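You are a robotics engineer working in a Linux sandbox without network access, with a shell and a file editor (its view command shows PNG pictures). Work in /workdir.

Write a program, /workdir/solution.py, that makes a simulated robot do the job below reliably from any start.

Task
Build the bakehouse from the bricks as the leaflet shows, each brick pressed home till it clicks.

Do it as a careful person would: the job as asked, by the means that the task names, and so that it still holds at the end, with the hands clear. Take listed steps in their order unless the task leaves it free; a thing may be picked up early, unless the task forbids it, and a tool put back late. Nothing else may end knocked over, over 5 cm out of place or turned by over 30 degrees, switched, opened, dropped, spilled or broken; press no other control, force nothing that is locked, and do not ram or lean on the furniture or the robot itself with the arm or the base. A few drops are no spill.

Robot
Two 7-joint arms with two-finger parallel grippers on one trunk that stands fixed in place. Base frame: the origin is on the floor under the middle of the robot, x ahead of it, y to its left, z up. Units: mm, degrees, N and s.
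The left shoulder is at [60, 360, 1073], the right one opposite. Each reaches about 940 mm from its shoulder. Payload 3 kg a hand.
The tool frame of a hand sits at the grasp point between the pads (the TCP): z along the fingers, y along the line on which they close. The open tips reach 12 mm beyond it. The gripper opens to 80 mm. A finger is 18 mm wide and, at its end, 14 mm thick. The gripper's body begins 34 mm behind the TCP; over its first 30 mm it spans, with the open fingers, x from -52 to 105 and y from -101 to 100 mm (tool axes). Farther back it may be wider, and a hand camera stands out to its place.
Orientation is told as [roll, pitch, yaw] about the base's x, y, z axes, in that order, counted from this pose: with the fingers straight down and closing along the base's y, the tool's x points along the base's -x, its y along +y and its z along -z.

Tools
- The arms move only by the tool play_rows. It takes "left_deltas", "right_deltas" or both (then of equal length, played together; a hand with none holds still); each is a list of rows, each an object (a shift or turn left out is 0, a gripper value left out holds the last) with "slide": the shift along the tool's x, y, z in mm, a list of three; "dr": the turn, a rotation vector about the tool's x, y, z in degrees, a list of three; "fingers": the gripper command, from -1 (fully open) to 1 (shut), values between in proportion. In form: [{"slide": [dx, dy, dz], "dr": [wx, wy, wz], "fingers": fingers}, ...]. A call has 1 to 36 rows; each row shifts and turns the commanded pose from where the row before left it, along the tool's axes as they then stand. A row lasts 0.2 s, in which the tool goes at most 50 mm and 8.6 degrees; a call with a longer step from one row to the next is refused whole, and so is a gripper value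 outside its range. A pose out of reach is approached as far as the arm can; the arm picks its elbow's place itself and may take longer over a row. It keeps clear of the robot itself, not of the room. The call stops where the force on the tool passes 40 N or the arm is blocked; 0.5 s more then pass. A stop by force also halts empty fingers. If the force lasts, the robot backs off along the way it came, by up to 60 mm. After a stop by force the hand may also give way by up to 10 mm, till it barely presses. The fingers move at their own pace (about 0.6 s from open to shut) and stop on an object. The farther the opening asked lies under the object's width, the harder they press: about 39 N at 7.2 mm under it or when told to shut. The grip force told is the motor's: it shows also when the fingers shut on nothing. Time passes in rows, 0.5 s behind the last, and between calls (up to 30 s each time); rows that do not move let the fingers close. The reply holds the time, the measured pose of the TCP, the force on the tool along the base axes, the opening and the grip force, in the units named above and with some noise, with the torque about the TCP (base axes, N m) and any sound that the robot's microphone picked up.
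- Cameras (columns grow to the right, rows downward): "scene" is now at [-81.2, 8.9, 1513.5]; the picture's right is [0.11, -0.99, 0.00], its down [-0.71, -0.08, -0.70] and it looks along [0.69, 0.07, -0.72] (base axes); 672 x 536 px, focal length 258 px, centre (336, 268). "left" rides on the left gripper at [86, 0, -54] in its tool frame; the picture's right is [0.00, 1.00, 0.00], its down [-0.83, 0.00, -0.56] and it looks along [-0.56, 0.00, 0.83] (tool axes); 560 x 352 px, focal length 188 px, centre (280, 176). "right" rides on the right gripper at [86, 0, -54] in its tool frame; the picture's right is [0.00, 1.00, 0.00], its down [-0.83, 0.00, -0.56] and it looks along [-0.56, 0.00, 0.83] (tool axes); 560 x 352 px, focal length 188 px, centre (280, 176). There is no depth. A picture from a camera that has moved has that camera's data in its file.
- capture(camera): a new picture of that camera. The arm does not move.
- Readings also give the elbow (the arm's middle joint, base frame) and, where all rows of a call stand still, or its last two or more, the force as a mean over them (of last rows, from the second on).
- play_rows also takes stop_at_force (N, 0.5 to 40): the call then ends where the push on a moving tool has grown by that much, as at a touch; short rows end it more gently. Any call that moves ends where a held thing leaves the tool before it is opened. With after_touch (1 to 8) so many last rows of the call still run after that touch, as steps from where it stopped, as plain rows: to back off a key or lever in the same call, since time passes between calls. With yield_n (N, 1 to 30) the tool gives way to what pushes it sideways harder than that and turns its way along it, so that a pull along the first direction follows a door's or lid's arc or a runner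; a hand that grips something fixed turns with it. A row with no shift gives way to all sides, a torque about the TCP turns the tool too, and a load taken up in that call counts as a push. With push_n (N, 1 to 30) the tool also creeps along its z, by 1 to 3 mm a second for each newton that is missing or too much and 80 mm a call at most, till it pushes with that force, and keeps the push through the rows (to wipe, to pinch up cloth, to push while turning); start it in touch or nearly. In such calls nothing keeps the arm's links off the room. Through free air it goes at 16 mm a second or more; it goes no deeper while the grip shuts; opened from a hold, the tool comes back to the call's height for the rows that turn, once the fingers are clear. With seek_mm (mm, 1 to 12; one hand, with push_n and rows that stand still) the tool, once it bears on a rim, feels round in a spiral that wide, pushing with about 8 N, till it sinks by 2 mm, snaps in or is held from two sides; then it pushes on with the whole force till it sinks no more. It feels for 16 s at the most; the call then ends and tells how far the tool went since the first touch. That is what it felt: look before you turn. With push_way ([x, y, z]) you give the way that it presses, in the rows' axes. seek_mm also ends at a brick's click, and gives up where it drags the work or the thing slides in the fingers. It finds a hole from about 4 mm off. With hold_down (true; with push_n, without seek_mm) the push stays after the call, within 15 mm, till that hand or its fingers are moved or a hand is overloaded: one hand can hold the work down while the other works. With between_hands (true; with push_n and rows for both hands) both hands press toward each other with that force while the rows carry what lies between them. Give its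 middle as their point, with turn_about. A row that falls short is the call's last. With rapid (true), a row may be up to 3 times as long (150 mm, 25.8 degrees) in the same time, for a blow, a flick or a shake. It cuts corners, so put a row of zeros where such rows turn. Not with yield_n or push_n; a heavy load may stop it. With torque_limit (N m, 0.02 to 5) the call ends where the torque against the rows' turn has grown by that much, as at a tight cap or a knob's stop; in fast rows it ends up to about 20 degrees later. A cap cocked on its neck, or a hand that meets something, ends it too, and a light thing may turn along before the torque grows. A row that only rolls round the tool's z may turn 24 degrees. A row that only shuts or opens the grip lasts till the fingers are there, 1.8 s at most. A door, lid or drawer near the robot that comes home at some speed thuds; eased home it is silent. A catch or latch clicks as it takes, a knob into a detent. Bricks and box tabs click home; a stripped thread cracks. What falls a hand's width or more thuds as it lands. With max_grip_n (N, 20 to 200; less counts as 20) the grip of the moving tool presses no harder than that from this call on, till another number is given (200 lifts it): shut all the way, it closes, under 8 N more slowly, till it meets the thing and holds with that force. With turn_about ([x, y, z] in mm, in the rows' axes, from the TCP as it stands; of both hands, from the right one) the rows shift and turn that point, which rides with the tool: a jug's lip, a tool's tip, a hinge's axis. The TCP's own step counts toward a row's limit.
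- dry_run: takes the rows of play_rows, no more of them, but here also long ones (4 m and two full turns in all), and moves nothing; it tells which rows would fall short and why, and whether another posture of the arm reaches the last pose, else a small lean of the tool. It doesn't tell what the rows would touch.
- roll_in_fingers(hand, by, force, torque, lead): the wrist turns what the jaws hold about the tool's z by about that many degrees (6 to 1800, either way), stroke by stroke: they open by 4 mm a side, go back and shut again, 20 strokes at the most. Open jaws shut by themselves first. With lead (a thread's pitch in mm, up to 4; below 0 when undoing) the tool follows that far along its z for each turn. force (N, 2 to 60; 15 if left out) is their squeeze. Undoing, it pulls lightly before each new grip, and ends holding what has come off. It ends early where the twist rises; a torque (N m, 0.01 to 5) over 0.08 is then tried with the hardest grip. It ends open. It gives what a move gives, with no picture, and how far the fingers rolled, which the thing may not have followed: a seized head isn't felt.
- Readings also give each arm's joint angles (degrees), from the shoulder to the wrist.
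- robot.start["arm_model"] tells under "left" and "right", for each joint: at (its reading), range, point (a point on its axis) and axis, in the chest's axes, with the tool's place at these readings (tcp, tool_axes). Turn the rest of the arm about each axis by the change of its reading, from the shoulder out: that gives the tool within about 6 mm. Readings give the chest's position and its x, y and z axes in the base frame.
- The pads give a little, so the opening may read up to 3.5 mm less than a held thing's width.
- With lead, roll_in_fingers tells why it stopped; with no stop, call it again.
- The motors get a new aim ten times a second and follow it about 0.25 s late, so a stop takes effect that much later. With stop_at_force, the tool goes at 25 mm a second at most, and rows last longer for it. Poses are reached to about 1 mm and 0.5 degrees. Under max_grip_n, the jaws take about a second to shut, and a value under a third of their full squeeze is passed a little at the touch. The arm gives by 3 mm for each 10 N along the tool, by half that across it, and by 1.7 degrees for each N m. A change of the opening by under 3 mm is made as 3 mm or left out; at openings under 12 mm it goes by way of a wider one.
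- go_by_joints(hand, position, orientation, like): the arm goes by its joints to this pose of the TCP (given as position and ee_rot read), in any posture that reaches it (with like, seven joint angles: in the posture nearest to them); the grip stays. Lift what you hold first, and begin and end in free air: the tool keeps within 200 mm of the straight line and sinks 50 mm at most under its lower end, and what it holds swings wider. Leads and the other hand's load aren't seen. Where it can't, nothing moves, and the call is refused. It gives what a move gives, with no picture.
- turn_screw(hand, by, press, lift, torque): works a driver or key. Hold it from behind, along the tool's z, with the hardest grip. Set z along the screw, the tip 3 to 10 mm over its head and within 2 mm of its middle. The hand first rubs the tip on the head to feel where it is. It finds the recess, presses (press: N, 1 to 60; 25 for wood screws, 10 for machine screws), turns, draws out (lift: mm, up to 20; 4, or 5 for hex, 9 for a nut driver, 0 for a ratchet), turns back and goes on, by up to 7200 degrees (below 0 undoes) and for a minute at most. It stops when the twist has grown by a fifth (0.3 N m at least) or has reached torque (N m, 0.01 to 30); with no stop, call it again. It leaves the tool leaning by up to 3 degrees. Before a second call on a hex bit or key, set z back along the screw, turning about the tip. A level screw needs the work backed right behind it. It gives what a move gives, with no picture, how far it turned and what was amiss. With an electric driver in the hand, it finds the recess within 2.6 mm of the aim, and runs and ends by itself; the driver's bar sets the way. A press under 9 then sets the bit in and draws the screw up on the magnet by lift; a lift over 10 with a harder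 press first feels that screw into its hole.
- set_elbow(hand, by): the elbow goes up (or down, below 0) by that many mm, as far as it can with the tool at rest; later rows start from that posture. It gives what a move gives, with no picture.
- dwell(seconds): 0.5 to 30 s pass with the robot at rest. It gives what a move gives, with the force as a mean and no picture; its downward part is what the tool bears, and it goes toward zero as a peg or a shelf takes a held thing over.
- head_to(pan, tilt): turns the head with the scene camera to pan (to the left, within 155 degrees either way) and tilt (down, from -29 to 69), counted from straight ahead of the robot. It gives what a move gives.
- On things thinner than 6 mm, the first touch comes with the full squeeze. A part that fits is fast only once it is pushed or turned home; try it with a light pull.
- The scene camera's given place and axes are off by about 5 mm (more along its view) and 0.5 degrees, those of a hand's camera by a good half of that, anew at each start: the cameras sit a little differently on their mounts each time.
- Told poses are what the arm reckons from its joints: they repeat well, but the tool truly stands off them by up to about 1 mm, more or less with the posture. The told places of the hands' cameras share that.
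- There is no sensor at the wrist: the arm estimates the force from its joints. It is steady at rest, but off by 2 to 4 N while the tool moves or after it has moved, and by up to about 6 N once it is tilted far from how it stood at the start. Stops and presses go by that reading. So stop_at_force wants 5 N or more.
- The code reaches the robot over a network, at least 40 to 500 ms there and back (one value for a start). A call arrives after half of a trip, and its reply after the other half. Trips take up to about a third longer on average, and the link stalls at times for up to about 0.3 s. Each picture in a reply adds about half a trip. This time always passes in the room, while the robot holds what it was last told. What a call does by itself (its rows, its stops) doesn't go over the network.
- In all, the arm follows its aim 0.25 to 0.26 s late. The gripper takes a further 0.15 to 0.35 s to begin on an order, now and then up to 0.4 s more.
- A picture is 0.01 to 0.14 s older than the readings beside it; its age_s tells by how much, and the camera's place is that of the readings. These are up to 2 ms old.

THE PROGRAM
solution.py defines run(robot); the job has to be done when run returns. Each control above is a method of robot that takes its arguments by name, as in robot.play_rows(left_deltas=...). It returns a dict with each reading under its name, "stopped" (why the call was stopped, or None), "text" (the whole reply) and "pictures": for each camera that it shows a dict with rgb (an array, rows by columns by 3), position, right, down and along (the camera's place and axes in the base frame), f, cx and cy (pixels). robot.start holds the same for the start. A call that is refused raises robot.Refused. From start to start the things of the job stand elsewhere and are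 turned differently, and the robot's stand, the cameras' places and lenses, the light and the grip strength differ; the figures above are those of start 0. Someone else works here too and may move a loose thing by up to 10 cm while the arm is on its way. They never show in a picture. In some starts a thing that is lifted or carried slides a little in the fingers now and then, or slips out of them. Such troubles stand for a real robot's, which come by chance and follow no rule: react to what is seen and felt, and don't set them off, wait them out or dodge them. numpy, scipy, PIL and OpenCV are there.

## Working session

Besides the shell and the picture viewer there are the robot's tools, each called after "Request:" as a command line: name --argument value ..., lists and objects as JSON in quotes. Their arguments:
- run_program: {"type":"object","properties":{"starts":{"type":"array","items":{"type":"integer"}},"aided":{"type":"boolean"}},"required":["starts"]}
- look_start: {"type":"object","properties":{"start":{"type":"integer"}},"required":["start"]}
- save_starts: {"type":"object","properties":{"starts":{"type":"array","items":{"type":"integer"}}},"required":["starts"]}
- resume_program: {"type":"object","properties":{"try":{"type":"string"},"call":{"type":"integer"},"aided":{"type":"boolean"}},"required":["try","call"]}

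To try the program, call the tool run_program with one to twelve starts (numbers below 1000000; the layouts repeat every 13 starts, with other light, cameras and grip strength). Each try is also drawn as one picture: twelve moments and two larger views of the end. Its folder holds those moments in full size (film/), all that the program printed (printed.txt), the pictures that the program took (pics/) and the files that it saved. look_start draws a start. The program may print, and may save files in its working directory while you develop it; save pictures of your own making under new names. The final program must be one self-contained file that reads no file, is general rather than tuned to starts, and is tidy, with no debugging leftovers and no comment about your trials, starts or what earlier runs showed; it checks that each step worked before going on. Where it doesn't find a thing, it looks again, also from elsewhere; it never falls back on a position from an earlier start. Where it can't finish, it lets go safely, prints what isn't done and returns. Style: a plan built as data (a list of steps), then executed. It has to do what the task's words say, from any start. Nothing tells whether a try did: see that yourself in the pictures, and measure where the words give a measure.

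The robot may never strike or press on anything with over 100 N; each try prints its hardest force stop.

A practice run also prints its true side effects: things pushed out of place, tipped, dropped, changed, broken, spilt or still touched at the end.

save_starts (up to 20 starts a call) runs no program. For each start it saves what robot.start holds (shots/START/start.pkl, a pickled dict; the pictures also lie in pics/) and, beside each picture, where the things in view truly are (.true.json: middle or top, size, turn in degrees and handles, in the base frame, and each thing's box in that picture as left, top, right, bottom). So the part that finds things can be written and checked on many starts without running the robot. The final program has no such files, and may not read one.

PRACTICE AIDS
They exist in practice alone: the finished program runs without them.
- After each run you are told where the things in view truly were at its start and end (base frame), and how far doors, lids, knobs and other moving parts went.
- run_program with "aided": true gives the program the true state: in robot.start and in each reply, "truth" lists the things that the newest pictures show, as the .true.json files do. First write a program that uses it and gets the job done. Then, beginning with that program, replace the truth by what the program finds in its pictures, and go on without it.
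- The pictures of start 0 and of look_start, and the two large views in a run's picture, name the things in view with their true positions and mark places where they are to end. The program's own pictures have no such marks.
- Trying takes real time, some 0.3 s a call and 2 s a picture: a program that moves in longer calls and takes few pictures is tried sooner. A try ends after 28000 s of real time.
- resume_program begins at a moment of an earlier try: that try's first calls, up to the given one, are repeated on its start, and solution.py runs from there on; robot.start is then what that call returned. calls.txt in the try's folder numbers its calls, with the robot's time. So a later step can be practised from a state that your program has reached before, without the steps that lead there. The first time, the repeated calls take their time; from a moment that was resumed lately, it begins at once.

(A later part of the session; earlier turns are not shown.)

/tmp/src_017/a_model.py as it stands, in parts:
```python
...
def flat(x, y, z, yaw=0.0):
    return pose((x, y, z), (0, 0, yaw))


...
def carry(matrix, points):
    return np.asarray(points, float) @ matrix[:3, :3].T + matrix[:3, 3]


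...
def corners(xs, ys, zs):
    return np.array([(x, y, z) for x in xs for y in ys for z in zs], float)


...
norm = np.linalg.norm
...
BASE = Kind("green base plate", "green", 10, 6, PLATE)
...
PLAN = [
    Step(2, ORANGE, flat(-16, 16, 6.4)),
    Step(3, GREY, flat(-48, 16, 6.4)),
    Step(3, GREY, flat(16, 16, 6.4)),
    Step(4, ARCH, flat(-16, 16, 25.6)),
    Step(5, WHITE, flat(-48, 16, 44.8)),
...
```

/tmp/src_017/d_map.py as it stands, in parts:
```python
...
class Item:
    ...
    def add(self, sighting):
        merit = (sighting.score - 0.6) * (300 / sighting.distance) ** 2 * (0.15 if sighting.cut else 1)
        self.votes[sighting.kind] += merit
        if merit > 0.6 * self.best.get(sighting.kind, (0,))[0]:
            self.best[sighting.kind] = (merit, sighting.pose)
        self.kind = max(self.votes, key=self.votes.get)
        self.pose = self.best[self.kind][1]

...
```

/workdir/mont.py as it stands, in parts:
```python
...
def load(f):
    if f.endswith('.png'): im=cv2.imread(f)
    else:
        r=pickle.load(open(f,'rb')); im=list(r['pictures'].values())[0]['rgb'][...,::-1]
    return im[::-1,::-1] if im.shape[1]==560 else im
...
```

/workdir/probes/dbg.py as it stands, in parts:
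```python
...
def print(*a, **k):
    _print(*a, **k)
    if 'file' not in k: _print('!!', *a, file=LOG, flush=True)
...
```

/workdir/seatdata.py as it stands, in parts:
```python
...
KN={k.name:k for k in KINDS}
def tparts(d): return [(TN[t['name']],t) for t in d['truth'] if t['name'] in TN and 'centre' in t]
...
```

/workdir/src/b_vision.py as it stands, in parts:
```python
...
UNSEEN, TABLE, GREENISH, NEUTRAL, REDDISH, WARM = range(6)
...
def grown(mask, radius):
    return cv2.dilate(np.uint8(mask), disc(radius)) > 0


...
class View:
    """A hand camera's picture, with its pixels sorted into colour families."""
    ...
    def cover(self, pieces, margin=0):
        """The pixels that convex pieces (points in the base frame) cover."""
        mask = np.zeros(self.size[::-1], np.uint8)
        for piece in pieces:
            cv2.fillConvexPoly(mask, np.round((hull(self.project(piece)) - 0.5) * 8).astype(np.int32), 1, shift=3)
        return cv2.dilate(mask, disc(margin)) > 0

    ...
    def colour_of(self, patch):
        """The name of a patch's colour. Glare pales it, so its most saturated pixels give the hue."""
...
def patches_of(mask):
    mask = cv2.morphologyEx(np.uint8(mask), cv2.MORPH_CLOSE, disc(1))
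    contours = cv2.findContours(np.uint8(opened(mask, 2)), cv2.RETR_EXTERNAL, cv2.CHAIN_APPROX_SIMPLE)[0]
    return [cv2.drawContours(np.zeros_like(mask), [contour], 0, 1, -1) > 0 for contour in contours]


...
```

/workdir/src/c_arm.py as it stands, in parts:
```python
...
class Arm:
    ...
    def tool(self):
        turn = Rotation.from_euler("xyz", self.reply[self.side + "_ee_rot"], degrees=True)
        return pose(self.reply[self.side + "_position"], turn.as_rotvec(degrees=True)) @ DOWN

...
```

```bash
cd /workdir && cat probes/dbg.py dev.py st.py t18.py seatdata.py t19.py; cat build.sh; nproc; sed -n 160,178p src/b_vision.py
```

```text
import pickle, time, traceback, os, io
np.set_printoptions(precision=2, suppress=True, linewidth=200)
LOG = open('log.txt', 'w')
def log(*a):
    print(*a, file=LOG, flush=True)
G = dict(n=0, truth={}, b=None, calls=0)
_call = Arm.call
def _c(self, control, **a):
    G['calls'] += 1
    _call(self, control, **a)
    if control == 'capture': G['truth'] = self.reply.get('truth') or []
    elif control != 'play_rows': log('   call', control, self.side, self.tool[:3, 3], self.reply['stopped'])
    if control != 'play_rows':
        for l in self.reply['text'].splitlines():
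            if 'heard' in l: log('   SOUND', l)
Arm.call = _c
_look0 = Arm.look
def _look(self):
    v = _look0(self)
    r, b = self.reply, G['b']
    pickle.dump(dict(pic=r['pictures'][self.side], width=self.width, side=self.side, truth=r.get('truth'), mount=self.mount,
                     load=self.load and (self.load.kind.name, self.load.at, self.load.gripped), table=b.table.height, built=len(b.planner.built),
                     base=b.planner.base and b.planner.base.pose, tool=self.tool), open(f"v{G['n']:03d}.pkl", 'wb'))
    odd = [(t['name'][:22], t['centre'], t['tilt']) for t in G['truth'] if t.get('tilt', 0) > 1 and ('brick' in t['name'] or 'plate' in t['name'])]
    log(f"  look v{G['n']:03d} c{G['calls']} {self.side} at", self.tool[:3, 3], round(heading(self.tool)), 't', r['t'], 'cpu', round(time.process_time()), 'J', np.round(self.reply[self.side + '_joint angles']).astype(int).tolist(), *(['TILTED', odd] if odd else []))
    G['n'] += 1
    return v
Arm.look = _look
_play = Arm.play
def _p(self, poses, width=None, pressing=False, **o):
    ok = _play(self, poses, width, pressing, **o)
    r = self.reply
    extra = [l for l in r['text'].splitlines() if 'heard' in l or 'reach' in l or 'left the' in l]
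    if o or not ok or extra or pressing:
        log(f"   {'bear' if pressing else 'play'} c{G['calls']}", self.side[0], len(poses), {k: v for k, v in o.items() if k != 'push_way'} or '', 'at', self.tool[:3, 3], 'off', six(inv(poses[-1]) @ self.tool), 'F', r[self.side + '_wrist_force'], 'w', self.width, (r['stopped'] or '')[:70], extra or '')
    return ok
Arm.play = _p
def wrap_fn(name, show):
    f = globals()[name]
    def g(*a, **k):
        r = f(*a, **k); show(r, *a); return r
    globals()[name] = g
def near_truth(at):
    ts = [t for t in G['truth'] if 'centre' in t]
    if not ts: return ''
    t = min(ts, key=lambda t: norm(np.array(t['centre'][:2]) - at[:2, 3]))
    return f"| {t['name'][:26]} {t['centre']} {t['yaw']}"
wrap_fn('solve_mount', lambda r, *a: log('  mount', six(r[0]), 'target', six(r[1]), 'discord', round(r[2], 2), len(a[0])))
wrap_fn('measure', lambda r, *a: log('  measure', a[1][0][0].name, *((six(r.pose), round(r.misfit, 2)) if r else [None])))
wrap_fn('examine', lambda r, *a: log('  examine', a[1].kind.name, '->', r[0].name, six(r[1].pose), round(r[1].misfit, 2), near_truth(r[1].pose)))
def wrap_m(cls, name, before=None, after=None):
    f = getattr(cls, name)
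    def g(*a, **k):
        if before: before(*a)
        r = f(*a, **k)
        if after: after(r, *a)
        return r
    setattr(cls, name, g)
def _shared(b):
    d = {'robot': b.robot, 'UNKNOWN': UNKNOWN}
    d.update({f'K{i}': k for i, k in enumerate(KINDS)}); d.update({f'S{i}': k for i, k in enumerate(PLAN)})
    d.update({c.__name__: c for c in (Builder, Arm, TableMap, Planner, Item, Load)})
    return d
def _plain(b):
    kn = lambda k: k.name
    item = lambda i: dict(votes={kn(k): v for k, v in i.votes.items()}, best={kn(k): v for k, v in i.best.items()}, kind=kn(i.kind), pose=i.pose)
    return dict(height=b.table.height, top=b.table.top, items=[item(i) for i in b.table.items], base=item(b.planner.base), built=len(b.planner.built),
                arms=[dict(aim=a.aim, mount=a.mount, heard=a.heard) for a in b.arms], surveys=b.surveys, pops=b.pops_mended, n=G['n'], calls=G['calls'])
def _restore(b, d):
    K = {k.name: k for k in KINDS + [UNKNOWN]}
    def item(x):
        i = Item(Sighting(K[x['kind']], x['pose'], 0.9, 300, None, False))
        i.votes, i.best = Counter({K[k]: v for k, v in x['votes'].items()}), {K[k]: v for k, v in x['best'].items()}
        return i
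    b.table.height, b.table.top, b.table.items = d['height'], d['top'], [item(x) for x in d['items']]
    b.planner.base, b.planner.built = item(d['base']), PLAN[:d['built']]
    for a, x in zip(b.arms, d['arms']): a.aim, a.mount, a.heard = x['aim'], x['mount'], x['heard']
    b.surveys, b.pops_mended = d['surveys'], d['pops']
    G.update(n=d['n'], calls=d['calls'])
def _state(b, *a):
    pickle.dump(_plain(b), open(f"s{G['calls']:04d}.pkl", 'wb'))
    log(f"STATE c{G['calls']} built {len(b.planner.built)} next {b.planner.remaining[0].kind.name}")
def _map(b):
    log('MAP', round(b.table.height, 2), [(i.kind.name, i.pose[:2, 3].round().tolist(), round(float(i.votes[i.kind] / sum(i.votes.values())), 2)) for i in b.table.items])
wrap_m(Builder, '__init__', after=lambda r, b, *a: G.update(b=b))
wrap_m(Builder, 'advance', before=_state)
wrap_m(Builder, 'perform', before=lambda b, m: log('PERFORM', type(m).__name__, m.arm.side, m.item.kind.name, six(m.item.pose)[[0, 1, 5]], 'tilt', round(norm(yaw_and_lean(m.hand)[1])), m.shift if isinstance(m, Drag) else ('step' if m.step else six(m.goal)[[0, 1, 5]])))
wrap_m(Builder, 'measure_load', after=lambda r, b, arm, *a: log('  load', six(inv(arm.load.gripped) @ arm.load.at), round(r, 2)))
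wrap_m(Builder, 'measure_seat', after=lambda r, b, arm, *a: (G.update(home=r), log('  seat: part off', six(inv(r @ arm.load.at) @ arm.tool @ arm.load.at))))
wrap_m(Builder, 'get_bearings', after=lambda r, b: _map(b))
wrap_m(Builder, 'recover', after=lambda r, b: _map(b))
wrap_m(Builder, 'touch', after=lambda r, b, arm, kind, at: log('  TOUCH', arm.side, kind.name, round(r, 2), 'seen', round(at[2, 3], 2)))
wrap_m(Builder, 'press', before=lambda b, arm, local: log(' PRESS', arm.side, local[:3, 3]))
wrap_m(Arm, 'settle', after=lambda r, arm, goal, sw: log('  settled', six(inv(arm.tool) @ goal)))
def _pushed(r, arm, height):
    log('  PUSHED gap', round(r[0], 2), 'clicked', r[1], *((arm.load.kind.name, 'tool off home', six(inv(G['home']) @ arm.tool)) if arm.load else ('bare',)))
wrap_m(Arm, 'push_home', after=_pushed)
_print = print
def print(*a, **k):
    _print(*a, **k)
    if 'file' not in k: _print('!!', *a, file=LOG, flush=True)
_run = run
def run(robot):
    try:
        if robot.start['t'] > 0:
            d = pickle.load(open(open('/workdir/resume.txt').read().strip(), 'rb'))
            Builder.get_bearings = lambda b: _restore(b, d)
        _run(robot)
        log('END calls', G['calls'], 'cpu', round(time.process_time()))
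    except Exception:
        log(traceback.format_exc()); _print('CRASH', traceback.format_exc().splitlines()[-1])
import glob,pickle,json,time,sys
exec(''.join(open(f).read() for f in sorted(glob.glob('/workdir/src/[a-y]_*.py'))))
np.set_printoptions(precision=2,suppress=True,linewidth=170)
TN={'green base plate':BASE,'orange two-by-two building plate':ORANGE,'grey two-by-two brick':GREY,'white two-by-six arch brick':ARCH,'white two-by-two brick':WHITE,'brown two-by-eight building plate':BEAM,'red two-by-two brick':RED,'red two-by-three sloped brick':ROOF,'black two-by-two brick':BLACK,'brown two-by-two brick':BROWN,'white round brick':ROUND,'yellow two-by-two sloped brick':YELLOW}
def truth(s):
    d={}
    for c in ['scene','left','right']:
        for t in json.load(open(f'/workdir/shots/{s}/pics/000_{c}.true.json'))['things']: d[(t['name'],tuple(t['centre']))]=t
    return [t for t in d.values() if t['name'] in TN]
FC=np.array([(0,0,0),(150,80,120),(0,180,0),(200,200,200),(0,0,255),(0,160,255)],np.uint8)
def overlay(view,parts=(),sc=1,fam=False,col=(0,255,255)):
    im=FC[view.family] if fam else view.rgb[...,::-1].astype(np.uint8).copy()
    im=cv2.resize(im,None,fx=sc,fy=sc,interpolation=cv2.INTER_NEAREST if fam else cv2.INTER_CUBIC)
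    for c in cv2.findContours(view.hand.astype(np.uint8),cv2.RETR_LIST,cv2.CHAIN_APPROX_SIMPLE)[0]: cv2.polylines(im,[((c+.5)*sc).astype(np.int32)],True,(255,200,0),1)
    for kind,at in parts:
        eye=carry(inv(at),view.eye)
        for P,n,sh in kind.faces:
            if sh in (6,7,8,9,11): continue
            for p in P[(eye-P[:,0])@n>0]: cv2.polylines(im,[np.round((view.project(carry(at,p))*sc-.5)*16).astype(np.int32)],True,col,1,cv2.LINE_AA,4)
    return np.ascontiguousarray(im[::-1,::-1])
def tile(ims,cols,name='/workdir/pics/a.png'):
    h=max(i.shape[0] for i in ims);w=max(i.shape[1] for i in ims)
    ims=[np.pad(i,((0,h-i.shape[0]),(0,w-i.shape[1]),(0,0))) for i in ims]
    while len(ims)%cols: ims.append(ims[0]*0)
    cv2.imwrite(name,np.vstack([np.hstack(ims[i:i+cols]) for i in range(0,len(ims),cols)]))
def loadv(run,n):
    d=pickle.load(open(glob.glob(f'/workdir/runs/{run:03d}_*/v{n:03d}.pkl')[0],'rb'))
    return View(d['pic'],d['mount'],d['width']),d
def crop(view,im,at,kind,sc,m=15):
    px=view.project(carry(at,kind.box));lo=np.clip(px.min(0)-m,0,None).astype(int);hi=np.minimum(px.max(0)+m,view.size).astype(int)
    return np.ascontiguousarray(im[::-1,::-1][lo[1]*sc:hi[1]*sc,lo[0]*sc:hi[0]*sc][::-1,::-1])
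import re,glob,sys
for f in sorted(glob.glob(f'runs/{sys.argv[1]}_*/log.txt')):
    out=[];cur=None
    for l in open(f):
        m=re.match(r'PERFORM (\w+) (\w)\w+ (.*?) \[.*tilt (\d+) (.*)',l)
        if m:
            w=m[3].split(); nm=w[0][:3]+w[-1][:2]
            out.append(f" {m[2]}.{nm}{'/'+m[4] if m[4]!='0' else ''}{'' if m[5]=='step' else '>' if m[1]=='Carry' else '~'}")
        m=re.match(r'  PUSHED gap (\S+) clicked (\w+) (\w+)',l)
        if m: out.append((f"({'P' if m[3]=='bare' else ''}{m[1]}{'c' if m[2]=='True' else ''})") if float(m[1])<3.4 or m[3]=='bare' else 'x')
        if l.startswith('!!'): out.append('!')
        if 'pop' in l and 'heard' in l: out.append('POP')
        if 'left the tool' in l: out.append('SLIP')
    print(f.split('/')[1],re.sub('x{6,}',lambda m:f'x{len(m[0])}',''.join(out)))
from dev import *
def lv(s,n,run=24):
    d=pickle.load(open(f'/workdir/runs/{run:03d}_start{s}/v{n:03d}.pkl','rb'))
    return View(d['pic'],d['mount'],d['width']),d
if __name__=='__main__':
    ims=[]
    for a in sys.argv[1:]:
        s,n=map(int,a.split(':')[-2:]); v,d=lv(s,n,int(a.split(':')[0]) if a.count(':')==2 else 24)
        im=np.ascontiguousarray(v.rgb[::-1,::-1,::-1].astype(np.uint8)); cv2.putText(im,a,(5,15),0,.5,(0,255,255),1); ims.append(im)
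    tile(ims,3 if len(ims)>4 else 2)
from dev import *
import re
KN={k.name:k for k in KINDS}
def tparts(d): return [(TN[t['name']],t) for t in d['truth'] if t['name'] in TN and 'centre' in t]
def true_house(d):
    ps=tparts(d); b=[t for k,t in ps if k is BASE]
    if not b: return None
    b=b[0]; yaw=min((b['yaw'],b['yaw']+180),key=lambda y:abs(wrap(y-yaw_of(d['base']))))
    at=flat(*b['centre'][:2],740,yaw); A=[np.zeros(2)];B=[np.array(b['centre'][:2])]
    for st in PLAN[:d['built']]:
        p=(at@st.at)[:3,3]+(0,0,(st.kind.height+4.2)/2)
        c=[t for k,t in ps if k is st.kind and norm(np.array(t['centre'])-p)<3]
        if c: A.append(st.at[:2,3]);B.append(np.array(c[0]['centre'][:2]))
    A=np.c_[np.array(A),np.zeros(len(A))];B=np.array(B)
    r=least_squares(lambda v:np.r_[(carry(flat(v[0],v[1],0,v[2]),A)[:,:2]-B).ravel(),v[2]-yaw],[*b['centre'][:2],yaw])
    return flat(r.x[0],r.x[1],740,r.x[2])
def cases(runs):
    for f in sorted(sum((glob.glob(f'runs/{r:03d}_*/log.txt') for r in runs),[])):
        last=None;looks=[];fresh=False
        for l in open(f):
            m=re.match(r'  look v(\d+)',l)
            if m: looks.append(int(m[1]));fresh=True
            if l.startswith('PERFORM'): first=len(looks)
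            if l.startswith('  settled') and fresh:
                fresh=False
                yield f[:-8],looks[first-1],looks[first],looks[-2],looks[-1]
def ld(folder,n):
    d=pickle.load(open(f'{folder}/v{n:03d}.pkl','rb')); return View(d['pic'],d['mount'],d['width']),d
def true_part(d):
    kind=KN[d['load'][0]]; p=(d['tool']@d['load'][1])[:3,3]+(0,0,(kind.height+4.2)/2)
    c=[t for k,t in tparts(d) if k is kind and norm(np.array(t['centre'])-p)<9]
    return c[0] if c else None
from seatdata import *
rows=[]
for folder,n0,n1,n2,n3 in cases([24]):
    v,d=ld(folder,n3); H=true_house(d); tp=true_part(d)
    if H is None or tp is None: continue
    kind=KN[d['load'][0]]; step=PLAN[d['built']]
    group=[(BASE,np.eye(4))]+[(s.kind,s.at) for s in PLAN[:d['built']]]
    cover=v.cover([carry(v.tool@d['load'][1],kind.box)],4)
    fit=measure(v,group,d['base'],v.blind|cover,ON_SITE,0)
    if not fit: continue
    R=flat(0,0,0,heading(v.tool)+180)[:3,:3]   # x toward the camera
    eh=R.T@((fit.pose@step.at)[:3,3]-(H@step.at)[:3,3])
    mid=np.array([0,0,(kind.height+4.2)/2])
    eg=R.T@(carry(v.tool@d['load'][2],mid)-tp['centre'])
    pads=[(PAD,v.tool@pose((0,s*(kind.half[1]+4.7),0))) for s in(-1,1)]
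    scene=(np.zeros_like(v.hand),[(k,fit.pose@a) for k,a in group]+pads); turning=(1,1,1,1,1,kind is not ROUND)
    f1=fit_looks(v,[(kind,np.eye(4))],v.tool@d['load'][1],np.multiply(IN_HAND,turning),(1.6,1.1,.8,.7),*scene)
    ch=six(inv(v.tool@d['load'][2])@f1.pose)
    f2=fit_looks(v,[(kind,np.eye(4))],v.tool@d['load'][2]@pose((ch[0],0,0)),np.multiply(AS_GRIPPED,turning),(1.1,.8,.7),*scene)
    e1=R.T@(carry(f1.pose,mid)-tp['centre']); e2=R.T@(carry(f2.pose,mid)-tp['centre'])
    tilt=yaw_and_lean(v.tool)[1][1]
    rows.append((folder,n3,kind.name,tilt,eh,eg,e1,e2,fit.misfit,f2.misfit,tp['tilt'],ch))
    print(folder[9:],n3,d['side'][0],f'{kind.name[:12]:12s}',f'{tilt:3.0f}','H',eh.round(1),'G',eg.round(1),'free',e1.round(1),'fix',e2.round(1),f'{f2.misfit:.2f}','REL',(e2-eh)[:2].round(1),tp['tilt'],flush=True)
pickle.dump(rows,open('/tmp/rows19.pkl','wb'))
#!/bin/bash
# usage: build.sh [extra files...]
cd /workdir
python - "$@" <<'P'
import glob,sys
parts=[open(f).read().strip('\n') for f in sorted(glob.glob('src/[a-y]_*.py'))+sys.argv[1:]]
open('solution.py','w').write('\n\n\n'.join(parts)+'\n')
P
python -m py_compile solution.py
2
    turns = [flat(0, 0, 0, yaw) @ centred for yaw in np.linspace(-yaw_range, yaw_range, 2 * count + 1) * bool(count)]
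    outlines = []
    for turn in turns:
        rays = carry(turn, kind.shell) + guess[:3, 3] - view.eye
        outlines.append(hull(view.eye + rays * (z - view.eye[2]) / np.minimum(rays[:, 2:], -1)) - middle)
    inner = int(min(np.abs(np.concatenate(outlines)).max(), 200) / step) + 2
    reach = int(radius / step) + 1
    laid = view.from_above(evidence, z, middle - (inner + reach) * step, (2 * (inner + reach) + 1,) * 2, step)
    best = (-np.inf, guess)
    for turn, outline in zip(turns, outlines):
        stamp = np.zeros((2 * inner + 1,) * 2, np.uint8)
        cv2.fillConvexPoly(stamp, np.round((outline / step + inner) * 8).astype(np.int32), 1, shift=3)
        scores = cv2.matchTemplate(laid, stamp.astype(np.float32), cv2.TM_CCORR)
        top = scores.max()
        if top > best[0]:
            rows, columns = np.nonzero(scores >= top - 0.002 * abs(top))
            place = middle + (np.array([columns.mean(), rows.mean()]) - reach) * step
            best = (top, shifted(turn, (*place, guess[2, 3])))
    return best[1]
```

```bash
cd /workdir && cat > t24.py <<'E'
from seatdata import *
from multiprocessing import Pool
def one(f):
    d=pickle.load(open(f,'rb'))
    if not d['truth']: return []
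    ts=[(k,t) for k,t in tparts(d) if k is not BASE and t['centre'][2]<740+(k.height+4.2)/2+1 and t['tilt']<2]
    if not ts: return []
    v=View(d['pic'],d['mount'],d['width']); out=[]
    hidden=v.blind
    if d['load']: hidden=hidden|v.cover([carry(v.tool@d['load'][1],KN[d['load'][0]].box)],4)
    if d['base'] is not None: hidden=hidden|v.cover([carry(at,k.shell) for k,at in [(BASE,d['base'])]+[(s.kind,d['base']@s.at) for s in PLAN[:d['built']]]],5)
    for patch in patches_of((v.family!=TABLE)&~hidden):
        for k,t in ts:
            at=flat(*t['centre'][:2],740,t['yaw'])
            dr=v.cover([carry(at,k.shell)])
            iou=(dr&patch).sum()/(dr|patch).sum()
            if iou>0.6 and norm(at[:3,3]-v.eye)<2.2*(v.eye[2]-740):
                inner = next(core for core in (~grown(~patch, 2), ~grown(~patch, 1), patch) if core.sum() >= min(12, patch.sum()))
                ground = grown(patch, 12) & ~grown(patch, 5) & (v.family == TABLE)
                g=np.median(v.logs[ground].mean(1)) if ground.any() else 4.75
                top=v.cover([carry(at,corners((-k.half[0],k.half[0]),(-k.half[1],k.half[1]),(k.height,)))])&inner
                sight=v.eye-at[:3,3]
                out.append(dict(f=f,kind=k.name,colour=k.colour,said=v.colour_of(patch),dist=norm(sight),elev=np.degrees(np.arcsin(sight[2]/norm(sight))),logs=v.logs[inner].astype(np.float16),top=top[inner],g=g,gp=np.percentile(v.logs[ground].mean(1),(10,50,90)) if ground.any() else None,iou=iou,at=at))
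    return out
if __name__=='__main__':
    fs=sorted(glob.glob('runs/024_*/v*.pkl'))
    print(len(fs))
    with Pool(2) as p: rows=sum(p.map(one,fs,20),[])
    pickle.dump(rows,open('/tmp/rows24.pkl','wb')); print(len(rows))
E
export OMP_NUM_THREADS=1 OPENBLAS_NUM_THREADS=1; time python t24.py
```

```text
1823
6517
real	2m9.060s
user	3m54.186s
sys	0m19.016s
```

```bash
cd /workdir && cat > t25.py <<'E'
import pickle,numpy as np,collections,cv2
rows=pickle.load(open('/tmp/rows24.pkl','rb'))
C=collections.Counter((r['colour'],r['said']) for r in rows)
print(C)
np.set_printoptions(precision=2,suppress=True,linewidth=170)
for col in ('white','grey','black','brown'):
    R=[r for r in rows if r['colour']==col]
    print(col,len(R))
    for p in (5,15,30,50,70,85,95):
        v=np.array([np.percentile(r['logs'].astype(float).mean(1),p)-r['g'] for r in R])
        print('  p',p,np.percentile(v,(0,0.5,2,10,50,90,98,99.5,100)))
W=1200;im=np.full((800,W,3),255,np.uint8)
cols={'white':(0,180,0),'grey':(255,0,0),'black':(0,0,0),'brown':(0,100,200)}
for r in rows:
    if r['colour'] in cols:
        L=r['logs'].astype(float).mean(1)-r['g']
        x,y=np.percentile(L,(30,70))
        cv2.circle(im,(int((x+2.5)*330),int(780-(y+2.2)*240)),1,cols[r['colour']],-1)
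cv2.imwrite('pics/a.png',im)
E
python t25.py
```

```text
Counter({('white', 'white'): 1716, ('red', 'red'): 1482, ('brown', 'brown'): 854, ('black', 'black'): 670, ('yellow', 'yellow'): 621, ('grey', 'grey'): 611, ('white', 'grey'): 181, ('orange', 'orange'): 135, ('grey', 'white'): 63, ('brown', 'red'): 49, ('black', 'grey'): 33, ('yellow', 'brown'): 29, ('brown', 'orange'): 16, ('brown', 'grey'): 16, ('yellow', 'orange'): 10, ('grey', 'black'): 9, ('black', 'brown'): 7, ('grey', 'orange'): 4, ('white', 'red'): 3, ('white', 'black'): 2, ('brown', 'black'): 2, ('white', 'orange'): 2, ('grey', 'red'): 1, ('white', 'yellow'): 1})
white 1905
  p 5 [-2.2  -2.08 -1.75 -0.81 -0.34  0.4   0.55  0.63  0.94]
  p 15 [-1.95 -1.33 -0.62 -0.47 -0.04  0.52  0.68  0.76  0.98]
  p 30 [-1.06 -0.5  -0.4  -0.24  0.26  0.61  0.74  0.84  1.03]
  p 50 [-0.53 -0.31 -0.23 -0.02  0.47  0.68  0.8   0.93  1.12]
  p 70 [-0.43 -0.22 -0.02  0.26  0.57  0.73  0.85  1.01  1.18]
  p 85 [-0.38 -0.1   0.17  0.43  0.62  0.77  0.9   1.09  1.25]
  p 95 [-0.26  0.04  0.3   0.52  0.66  0.83  0.96  1.16  1.31]
grey 688
  p 5 [-1.94 -1.74 -1.5  -1.29 -0.89 -0.4   0.02  0.1   0.15]
  p 15 [-1.59 -1.35 -1.23 -1.05 -0.6  -0.19  0.16  0.27  0.3 ]
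  p 30 [-1.08 -1.   -0.96 -0.85 -0.34  0.05  0.34  0.39  0.42]
  p 50 [-0.93 -0.85 -0.81 -0.64 -0.04  0.23  0.45  0.5   0.54]
  p 70 [-0.89 -0.79 -0.75 -0.18  0.12  0.32  0.51  0.6   0.64]
  p 85 [-0.86 -0.75 -0.68  0.03  0.21  0.4   0.57  0.66  0.72]
  p 95 [-0.83 -0.71 -0.63  0.17  0.31  0.49  0.63  0.78  0.93]
black 710
  p 5 [-2.87 -2.68 -2.61 -2.51 -2.27 -1.76 -1.21 -0.97 -0.7 ]
  p 15 [-2.7  -2.52 -2.48 -2.39 -2.14 -1.48 -0.94 -0.84 -0.25]
  p 30 [-2.53 -2.39 -2.34 -2.22 -1.99 -1.31 -0.84 -0.62 -0.12]
  p 50 [-2.3  -2.23 -2.18 -2.02 -1.69 -1.05 -0.42 -0.33  0.02]
  p 70 [-2.19 -2.11 -2.07 -1.76 -1.43 -0.82 -0.09 -0.06  0.16]
  p 85 [-2.08 -2.04 -1.95 -1.59 -1.23 -0.68  0.04  0.12  0.22]
  p 95 [-2.03 -1.96 -1.79 -1.37 -0.96 -0.38  0.14  0.27  0.35]
brown 937
  p 5 [-2.45 -2.43 -2.36 -2.22 -1.8  -1.12 -0.68 -0.52 -0.26]
  p 15 [-2.32 -2.27 -2.15 -1.99 -1.5  -0.82 -0.47 -0.37 -0.17]
  p 30 [-2.06 -1.99 -1.91 -1.73 -1.07 -0.52 -0.28 -0.18  0.01]
  p 50 [-1.91 -1.73 -1.65 -1.24 -0.88 -0.3  -0.08  0.04  0.17]
  p 70 [-1.84 -1.64 -1.21 -0.98 -0.67 -0.06  0.08  0.19  0.3 ]
  p 85 [-1.76 -1.59 -0.98 -0.84 -0.52  0.09  0.19  0.33  0.4 ]
  p 95 [-1.71 -1.55 -0.83 -0.7  -0.37  0.19  0.31  0.43  0.5 ]
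```

View /workdir/pics/a.png

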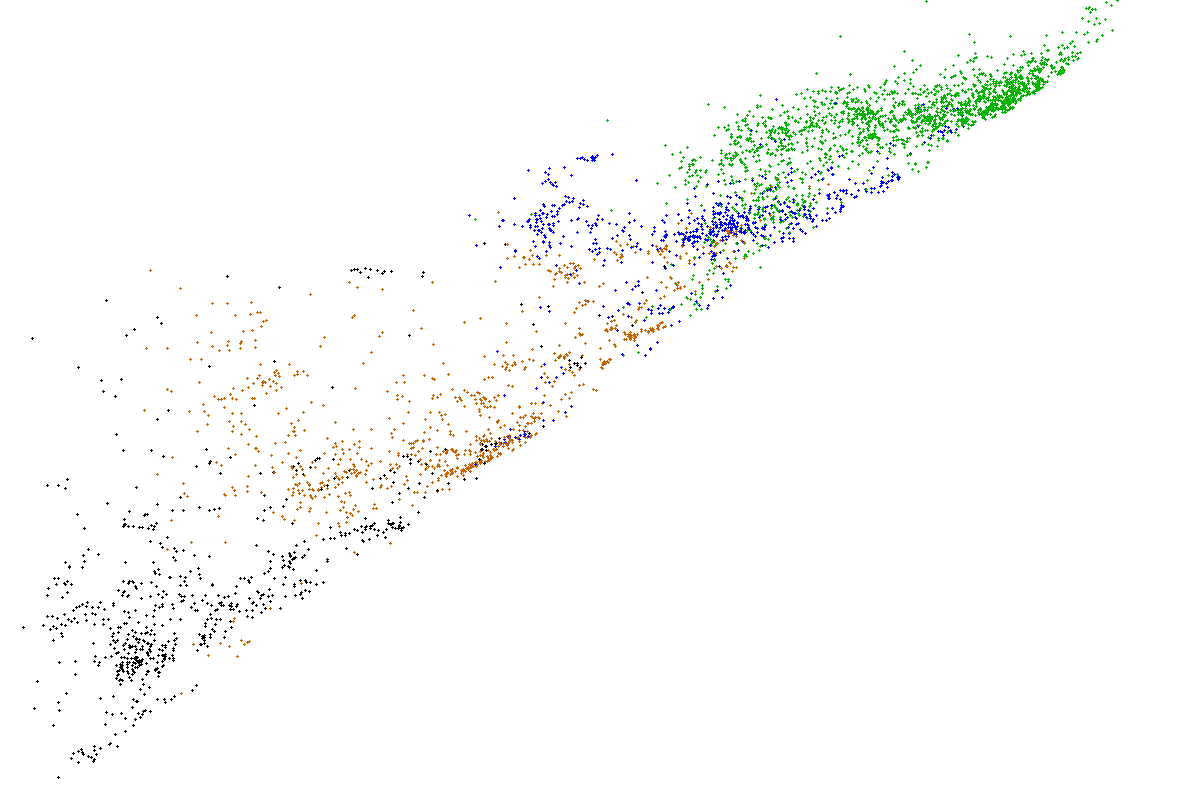

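```bash
cd /workdir && cat > t25.py <<'E'
import pickle,numpy as np,collections,cv2
rows=pickle.load(open('/tmp/rows24.pkl','rb'))
np.set_printoptions(precision=2,suppress=True,linewidth=170)
K=('white two','grey','black')
sel={'white brick':(0,180,0),'grey brick':(255,0,0),'black brick':(0,0,0)}
for kind in sel:
    R=[r for r in rows if r['kind']==kind and r['top'].sum()>10]
    print(kind,len(R))
    for p in (30,50,70,85):
        v=np.array([np.percentile(r['logs'][r['top']].astype(float).mean(1),p)-r['g'] for r in R])
        print('  p',p,np.percentile(v,(0,0.5,2,10,50,90,98,99.5,100)))
W=1300;im=np.full((900,W,3),255,np.uint8)
starts=sorted({r['f'].split('/')[1] for r in rows})
for r in rows:
    if r['kind'] in sel and r['top'].sum()>10:
        L=r['logs'][r['top']].astype(float).mean(1)-r['g']
        y=np.percentile(L,60); x=starts.index(r['f'].split('/')[1])*108+r['dist']/5
        cv2.circle(im,(int(x),int(880-(y+2.2)*250)),2,sel[r['kind']],-1)
for y in (-2,-1,0,0.4,1): cv2.line(im,(0,int(880-(y+2.2)*250)),(W,int(880-(y+2.2)*250)),(180,180,180),1)
for i,s in enumerate(starts): cv2.putText(im,s[4:],(i*108+10,15),0,.5,(0,0,255),1)
cv2.imwrite('pics/a.png',im)
E
python t25.py
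```

```text
white brick 829
  p 30 [-0.06  0.01  0.16  0.35  0.54  0.71  0.82  0.88  1.  ]
  p 50 [0.05 0.31 0.41 0.51 0.62 0.75 0.9  0.96 1.04]
  p 70 [0.27 0.42 0.5  0.55 0.65 0.78 0.96 1.04 1.17]
  p 85 [0.41 0.45 0.52 0.58 0.68 0.82 1.02 1.11 1.25]
grey brick 653
  p 30 [-0.86 -0.76 -0.53 -0.25 -0.01  0.17  0.38  0.43  0.49]
  p 50 [-0.52 -0.2  -0.09  0.01  0.12  0.28  0.45  0.55  0.63]
  p 70 [-0.42 -0.01  0.03  0.09  0.19  0.36  0.52  0.61  0.7 ]
  p 85 [-0.37  0.05  0.12  0.16  0.25  0.44  0.59  0.67  0.74]
black brick 698
  p 30 [-2.2  -2.13 -2.03 -1.92 -1.65 -1.09 -0.51 -0.36 -0.08]
  p 50 [-1.99 -1.9  -1.82 -1.75 -1.47 -0.88 -0.19 -0.15  0.05]
  p 70 [-1.95 -1.76 -1.7  -1.63 -1.34 -0.66 -0.02  0.05  0.17]
  p 85 [-1.9  -1.67 -1.57 -1.46 -1.15 -0.54  0.08  0.22  0.23]
```

View /workdir/pics/a.png

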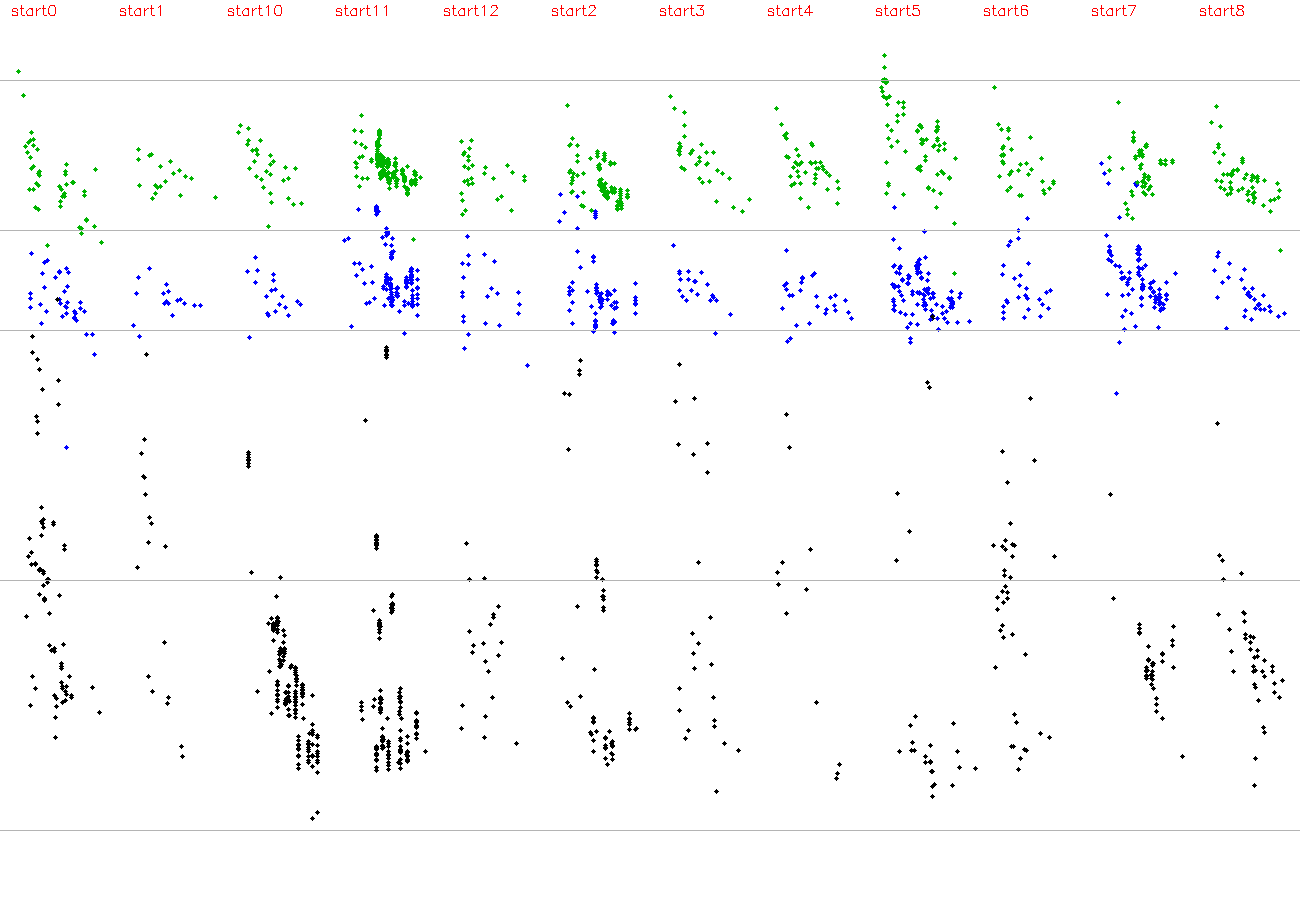

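```bash
cd /workdir && cat > t25.py <<'E'
import pickle,numpy as np,collections,cv2
rows=pickle.load(open('/tmp/rows24.pkl','rb'))
np.set_printoptions(precision=2,suppress=True,linewidth=170)
seen=set();R=[]
for r in rows:
    key=(r['f'].split('/')[1],r['kind'],round(r['dist']/2),round(r['elev']))
    if key not in seen: seen.add(key);R.append(r)
print(len(R))
for k in sorted({r['kind'] for r in R}):
    print(k,collections.Counter(r['said'] for r in R if r['kind']==k))
def shade(r):
    L=r['logs'].astype(float).mean(1)-r['g']
    t=np.percentile(L[r['top']],60) if r['top'].sum()>5 else np.percentile(L,80)
    return t,np.percentile(L,15)
for k in ('white brick','grey brick','black brick'):
    print(k,collections.Counter('white' if t>0.42 else 'black' if t<-0.2 or t+d<-1.4 else 'grey' for t,d in (shade(r) for r in R if r['kind']==k)))
for r in R:
    if r['kind'] in('brown brick','yellow slope','black brick','orange plate','red brick') and r['said']!=r['colour']:
        L=r['logs'].astype(float)-r['g'];a=L[:,0]-L[:,1]-.09;b=L[:,2]-L[:,1]-.13;s=np.hypot(a,b);v=s>=np.median(s)
        print(r['f'][9:],r['kind'],r['said'],round(r['dist']),round(r['elev']),'hue',round(np.degrees(np.median(np.arctan2(-b[v],a[v])))),'sat',np.percentile(s,(50,85)),'R',np.percentile(L[:,0],(50,85)))
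E
python t25.py
```

```text
3981
black brick Counter({'black': 375, 'grey': 17, 'brown': 7})
brown brick Counter({'brown': 267, 'red': 37, 'orange': 13, 'grey': 5, 'black': 1})
grey brick Counter({'grey': 415, 'white': 36, 'black': 8, 'red': 1, 'orange': 1})
long brown plate Counter({'brown': 226, 'grey': 4, 'orange': 2})
orange plate Counter({'orange': 124})
red brick Counter({'red': 333})
red slope Counter({'red': 625})
white arch Counter({'white': 212, 'grey': 6, 'black': 2, 'orange': 1})
white brick Counter({'white': 485, 'grey': 21, 'red': 2, 'yellow': 1, 'orange': 1})
white round brick Counter({'white': 278, 'grey': 88})
yellow slope Counter({'yellow': 350, 'brown': 27, 'orange': 10})
white brick Counter({'white': 490, 'grey': 17, 'black': 3})
grey brick Counter({'grey': 433, 'white': 16, 'black': 12})
black brick Counter({'black': 397, 'grey': 2})
start0/v003.pkl brown brick red 192 41 hue 16 sat [0.69 0.78] R [-0.83 -0.14]
start0/v009.pkl black brick grey 293 65 hue 50 sat [0.04 0.07] R [-0.31 -0.07]
start0/v012.pkl black brick grey 185 86 hue 57 sat [0.04 0.06] R [-0.17  0.08]
start0/v014.pkl black brick grey 185 85 hue 67 sat [0.06 0.11] R [-0.44 -0.11]
start0/v015.pkl yellow slope brown 258 29 hue 68 sat [0.91 1.52] R [-0.   0.5]
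start0/v042.pkl black brick grey 267 88 hue 65 sat [0.07 0.09] R [-0.76 -0.63]
start0/v047.pkl black brick grey 286 69 hue 52 sat [0.03 0.04] R [0.05 0.25]
start0/v060.pkl black brick grey 267 87 hue 65 sat [0.06 0.08] R [-0.74 -0.58]
start0/v072.pkl black brick brown 177 57 hue 62 sat [0.11 0.32] R [-1.03 -0.73]
start0/v089.pkl yellow slope orange 273 28 hue 67 sat [0.63 1.38] R [0.41 0.62]
start0/v099.pkl black brick brown 177 56 hue 61 sat [0.11 0.3 ] R [-1.06 -0.74]
start1/v005.pkl brown brick orange 217 60 hue 30 sat [0.18 0.6 ] R [0.1  0.36]
start1/v014.pkl yellow slope brown 249 33 hue 70 sat [1.42 1.73] R [-0.27  0.52]
start1/v016.pkl yellow slope brown 227 37 hue 69 sat [1.33 1.62] R [-0.28  0.54]
start1/v019.pkl brown brick red 490 37 hue 16 sat [0.58 0.82] R [-0.95 -0.25]
start1/v024.pkl yellow slope brown 268 31 hue 70 sat [1.4  1.69] R [-0.31  0.37]
start1/v027.pkl yellow slope brown 229 29 hue 70 sat [1.49 1.79] R [-0.29  0.4 ]
start1/v038.pkl yellow slope brown 269 29 hue 68 sat [1.39 1.69] R [-0.43  0.12]
start1/v042.pkl yellow slope orange 176 58 hue 64 sat [0.64 1.17] R [0.24 0.77]
start1/v043.pkl yellow slope brown 155 54 hue 59 sat [0.7  1.06] R [0.05 0.75]
start1/v056.pkl yellow slope brown 284 35 hue 67 sat [1.29 1.59] R [-0.29  0.46]
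start1/v057.pkl yellow slope brown 272 30 hue 69 sat [1.44 1.71] R [-0.37  0.37]
start1/v060.pkl yellow slope orange 214 55 hue 68 sat [0.75 1.35] R [0.19 0.73]
start1/v061.pkl yellow slope brown 195 51 hue 67 sat [0.83 1.39] R [0.01 0.69]
start1/v072.pkl yellow slope orange 230 58 hue 69 sat [0.69 1.42] R [0.55 0.73]
start1/v073.pkl yellow slope orange 209 54 hue 67 sat [0.74 1.33] R [0.09 0.7 ]
start10/v012.pkl brown brick orange 177 86 hue 34 sat [0.24 0.34] R [0.19 0.37]
start10/v014.pkl brown brick grey 177 87 hue 32 sat [0.2  0.29] R [0.32 0.46]
start10/v016.pkl brown brick orange 177 89 hue 35 sat [0.25 0.36] R [0.23 0.42]
start10/v081.pkl yellow slope brown 231 28 hue 71 sat [1.4  1.78] R [-0.04  0.57]
start10/v086.pkl black brick grey 163 87 hue 67 sat [0.07 0.13] R [-0.54 -0.32]
start10/v103.pkl brown brick grey 318 59 hue 29 sat [0.17 0.28] R [0.09 0.29]
start10/v149.pkl brown brick grey 276 84 hue 33 sat [0.25 0.3 ] R [0.04 0.17]
start10/v162.pkl black brick grey 163 86 hue 71 sat [0.08 0.12] R [-0.54 -0.31]
start10/v198.pkl brown brick grey 321 59 hue 28 sat [0.17 0.29] R [0.08 0.27]
start10/v230.pkl black brick grey 162 87 hue 67 sat [0.08 0.14] R [-0.52 -0.27]
start10/v261.pkl black brick grey 162 86 hue 69 sat [0.08 0.13] R [-0.53 -0.3 ]
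start11/v006.pkl brown brick red 307 37 hue 12 sat [0.54 0.75] R [-1.09  0.1 ]
start11/v018.pkl brown brick red 227 34 hue 12 sat [0.72 0.8 ] R [-1.07 -0.1 ]
start11/v113.pkl black brick grey 263 80 hue 71 sat [0.09 0.12] R [-0.82 -0.62]
start11/v131.pkl black brick grey 263 81 hue 74 sat [0.09 0.13] R [-0.83 -0.62]
start12/v001.pkl brown brick orange 276 70 hue 34 sat [0.21 0.35] R [0.11 0.34]
start12/v002.pkl brown brick orange 279 68 hue 34 sat [0.15 0.35] R [0.26 0.49]
start12/v002.pkl black brick grey 261 82 hue 72 sat [0.11 0.15] R [-0.94 -0.64]
start12/v010.pkl yellow slope brown 353 48 hue 69 sat [1.2  1.56] R [-0.05  0.48]
start2/v003.pkl brown brick red 306 38 hue 15 sat [0.5  0.77] R [-0.77  0.05]
start2/v005.pkl brown brick red 300 38 hue 16 sat [0.45 0.75] R [-0.75  0.1 ]
start2/v012.pkl brown brick red 449 37 hue 18 sat [0.6  0.79] R [-1.06  0.28]
start2/v020.pkl brown brick red 487 37 hue 16 sat [0.64 0.81] R [-1.09  0.18]
start2/v022.pkl brown brick red 482 37 hue 17 sat [0.44 0.78] R [-1.04  0.24]
start2/v027.pkl brown brick red 483 37 hue 19 sat [0.47 0.78] R [-1.04  0.15]
start2/v028.pkl brown brick orange 152 74 hue 35 sat [0.15 0.32] R [0.3  0.45]
start2/v029.pkl brown brick orange 132 77 hue 35 sat [0.17 0.33] R [0.28 0.43]
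start2/v044.pkl brown brick red 483 33 hue 15 sat [0.73 0.78] R [-1.13 -1.04]
start2/v050.pkl brown brick red 423 39 hue 19 sat [0.57 0.8 ] R [-0.95 -0.28]
start2/v056.pkl brown brick red 447 36 hue 17 sat [0.67 0.78] R [-1.07  0.26]
start2/v088.pkl brown brick red 423 39 hue 20 sat [0.54 0.77] R [-1.   -0.28]
start2/v131.pkl brown brick red 448 37 hue 18 sat [0.5  0.78] R [-1.07  0.29]
start2/v137.pkl brown brick red 485 33 hue 15 sat [0.78 0.84] R [-1.14 -1.07]
start2/v149.pkl brown brick red 449 36 hue 18 sat [0.44 0.78] R [-1.04  0.27]
start2/v170.pkl brown brick red 260 28 hue 10 sat [0.65 0.82] R [-1.2  -0.42]
start2/v191.pkl yellow slope brown 167 38 hue 68 sat [1.21 1.6 ] R [0.   0.23]
start2/v193.pkl black brick brown 112 61 hue 45 sat [0.17 0.5 ] R [-1.37 -0.97]
start3/v011.pkl brown brick red 410 40 hue 15 sat [0.55 0.82] R [-0.74 -0.31]
start3/v046.pkl brown brick red 235 35 hue 18 sat [0.78 0.85] R [-0.86 -0.72]
start3/v073.pkl brown brick red 341 36 hue 8 sat [0.66 0.79] R [-1.43 -1.2 ]
start4/v011.pkl brown brick red 479 34 hue 10 sat [0.74 0.87] R [-1.21 -0.43]
start4/v011.pkl black brick grey 275 80 hue 62 sat [0.1  0.14] R [-0.87 -0.61]
start4/v014.pkl brown brick orange 190 88 hue 37 sat [0.3 0.4] R [0.1  0.29]
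start4/v022.pkl brown brick black 137 65 hue -3 sat [0.51 0.72] R [-0.42  0.27]
start4/v026.pkl brown brick red 158 43 hue 18 sat [0.67 0.85] R [-1.02  0.02]
start4/v029.pkl brown brick red 182 35 hue 5 sat [0.74 0.87] R [-1.19 -1.03]
start4/v054.pkl yellow slope orange 217 30 hue 68 sat [1.19 1.65] R [0.09 0.59]
start4/v055.pkl brown brick red 154 47 hue 12 sat [0.68 0.82] R [-0.99 -0.17]
start4/v063.pkl brown brick orange 152 77 hue 35 sat [0.26 0.44] R [0.13 0.39]
start4/v068.pkl brown brick red 165 49 hue 17 sat [0.6  0.75] R [-0.63 -0.  ]
start4/v071.pkl brown brick red 426 39 hue 15 sat [0.64 0.78] R [-0.89 -0.19]
start4/v099.pkl yellow slope brown 206 34 hue 75 sat [1.7  2.06] R [0.07 0.45]
start5/v003.pkl brown brick orange 300 67 hue 36 sat [0.23 0.46] R [0.09 0.31]
start5/v010.pkl yellow slope brown 465 37 hue 70 sat [1.52 1.75] R [-0.22  0.44]
start5/v016.pkl yellow slope brown 244 35 hue 64 sat [1.15 1.64] R [-0.18  0.66]
start5/v018.pkl yellow slope orange 169 55 hue 70 sat [1.02 1.56] R [0.32 0.75]
start5/v020.pkl brown brick orange 330 60 hue 33 sat [0.17 0.4 ] R [0.21 0.44]
start5/v035.pkl yellow slope brown 194 31 hue 67 sat [1.42 1.7 ] R [-0.29  0.84]
start5/v066.pkl yellow slope brown 190 33 hue 68 sat [1.44 1.73] R [-0.2   0.86]
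start5/v067.pkl yellow slope brown 179 29 hue 61 sat [1.33 1.56] R [-0.51 -0.25]
start5/v071.pkl brown brick red 410 40 hue 11 sat [0.46 0.77] R [-0.5  0.1]
start5/v089.pkl brown brick red 407 40 hue 16 sat [0.48 0.76] R [-0.51  0.07]
start5/v099.pkl yellow slope orange 206 38 hue 69 sat [1.41 1.74] R [0.17 0.78]
start5/v100.pkl yellow slope brown 195 33 hue 68 sat [1.41 1.77] R [-0.09  0.83]
start5/v108.pkl yellow slope orange 212 37 hue 69 sat [1.34 1.72] R [0.11 0.76]
start5/v109.pkl yellow slope brown 201 32 hue 67 sat [1.33 1.73] R [-0.1  0.8]
start5/v124.pkl yellow slope brown 161 38 hue 64 sat [1.38 1.67] R [-0.33 -0.09]
start6/v008.pkl brown brick red 241 31 hue 14 sat [0.75 0.79] R [-1.09 -0.91]
start6/v011.pkl black brick brown 295 63 hue 33 sat [0.03 0.32] R [-0.49 -0.12]
start6/v013.pkl black brick brown 201 65 hue 64 sat [0.07 0.32] R [-0.99 -0.65]
start6/v020.pkl brown brick red 524 34 hue 18 sat [0.73 0.79] R [-1.05 -0.87]
start6/v025.pkl black brick grey 313 72 hue 76 sat [0.06 0.09] R [-0.57 -0.37]
start6/v025.pkl brown brick red 528 34 hue 17 sat [0.52 0.76] R [-0.89  0.03]
start6/v028.pkl black brick brown 128 61 hue 83 sat [0.12 0.33] R [-1.19 -0.73]
start6/v060.pkl black brick brown 167 67 hue 67 sat [0.12 0.44] R [-0.98 -0.73]
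start7/v014.pkl yellow slope orange 212 38 hue 69 sat [0.88 1.61] R [0.32 0.73]
start7/v022.pkl yellow slope brown 168 52 hue 70 sat [0.97 1.66] R [-0.06  0.65]
start7/v052.pkl yellow slope brown 376 45 hue 69 sat [1.18 1.57] R [-0.05  0.54]
start7/v089.pkl yellow slope brown 378 45 hue 69 sat [1.21 1.59] R [-0.07  0.53]
start7/v141.pkl yellow slope brown 276 37 hue 71 sat [1.48 1.81] R [0.   0.57]
start7/v142.pkl yellow slope brown 263 34 hue 71 sat [1.52 1.87] R [-0.05  0.45]
start7/v149.pkl brown brick red 390 29 hue 18 sat [0.62 0.8 ] R [-1.01 -0.42]
start8/v012.pkl brown brick red 386 44 hue 18 sat [0.49 0.81] R [-0.78 -0.08]
start8/v024.pkl brown brick grey 327 64 hue 30 sat [0.19 0.28] R [0.05 0.23]
start8/v053.pkl brown brick red 465 34 hue 18 sat [0.74 0.8 ] R [-1.2 -1.1]
start8/v058.pkl brown brick red 160 44 hue 18 sat [0.57 0.79] R [-0.47  0.18]
start8/v059.pkl brown brick red 142 37 hue 5 sat [0.71 0.84] R [-1.2  -0.49]
start8/v066.pkl brown brick orange 150 81 hue 38 sat [0.33 0.51] R [0.15 0.41]
start8/v067.pkl brown brick orange 126 79 hue 37 sat [0.38 0.54] R [0.13 0.34]
start8/v089.pkl black brick grey 174 84 hue 65 sat [0.12 0.15] R [-0.88 -0.66]
start8/v108.pkl black brick grey 269 87 hue 64 sat [0.11 0.14] R [-0.92 -0.69]
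```

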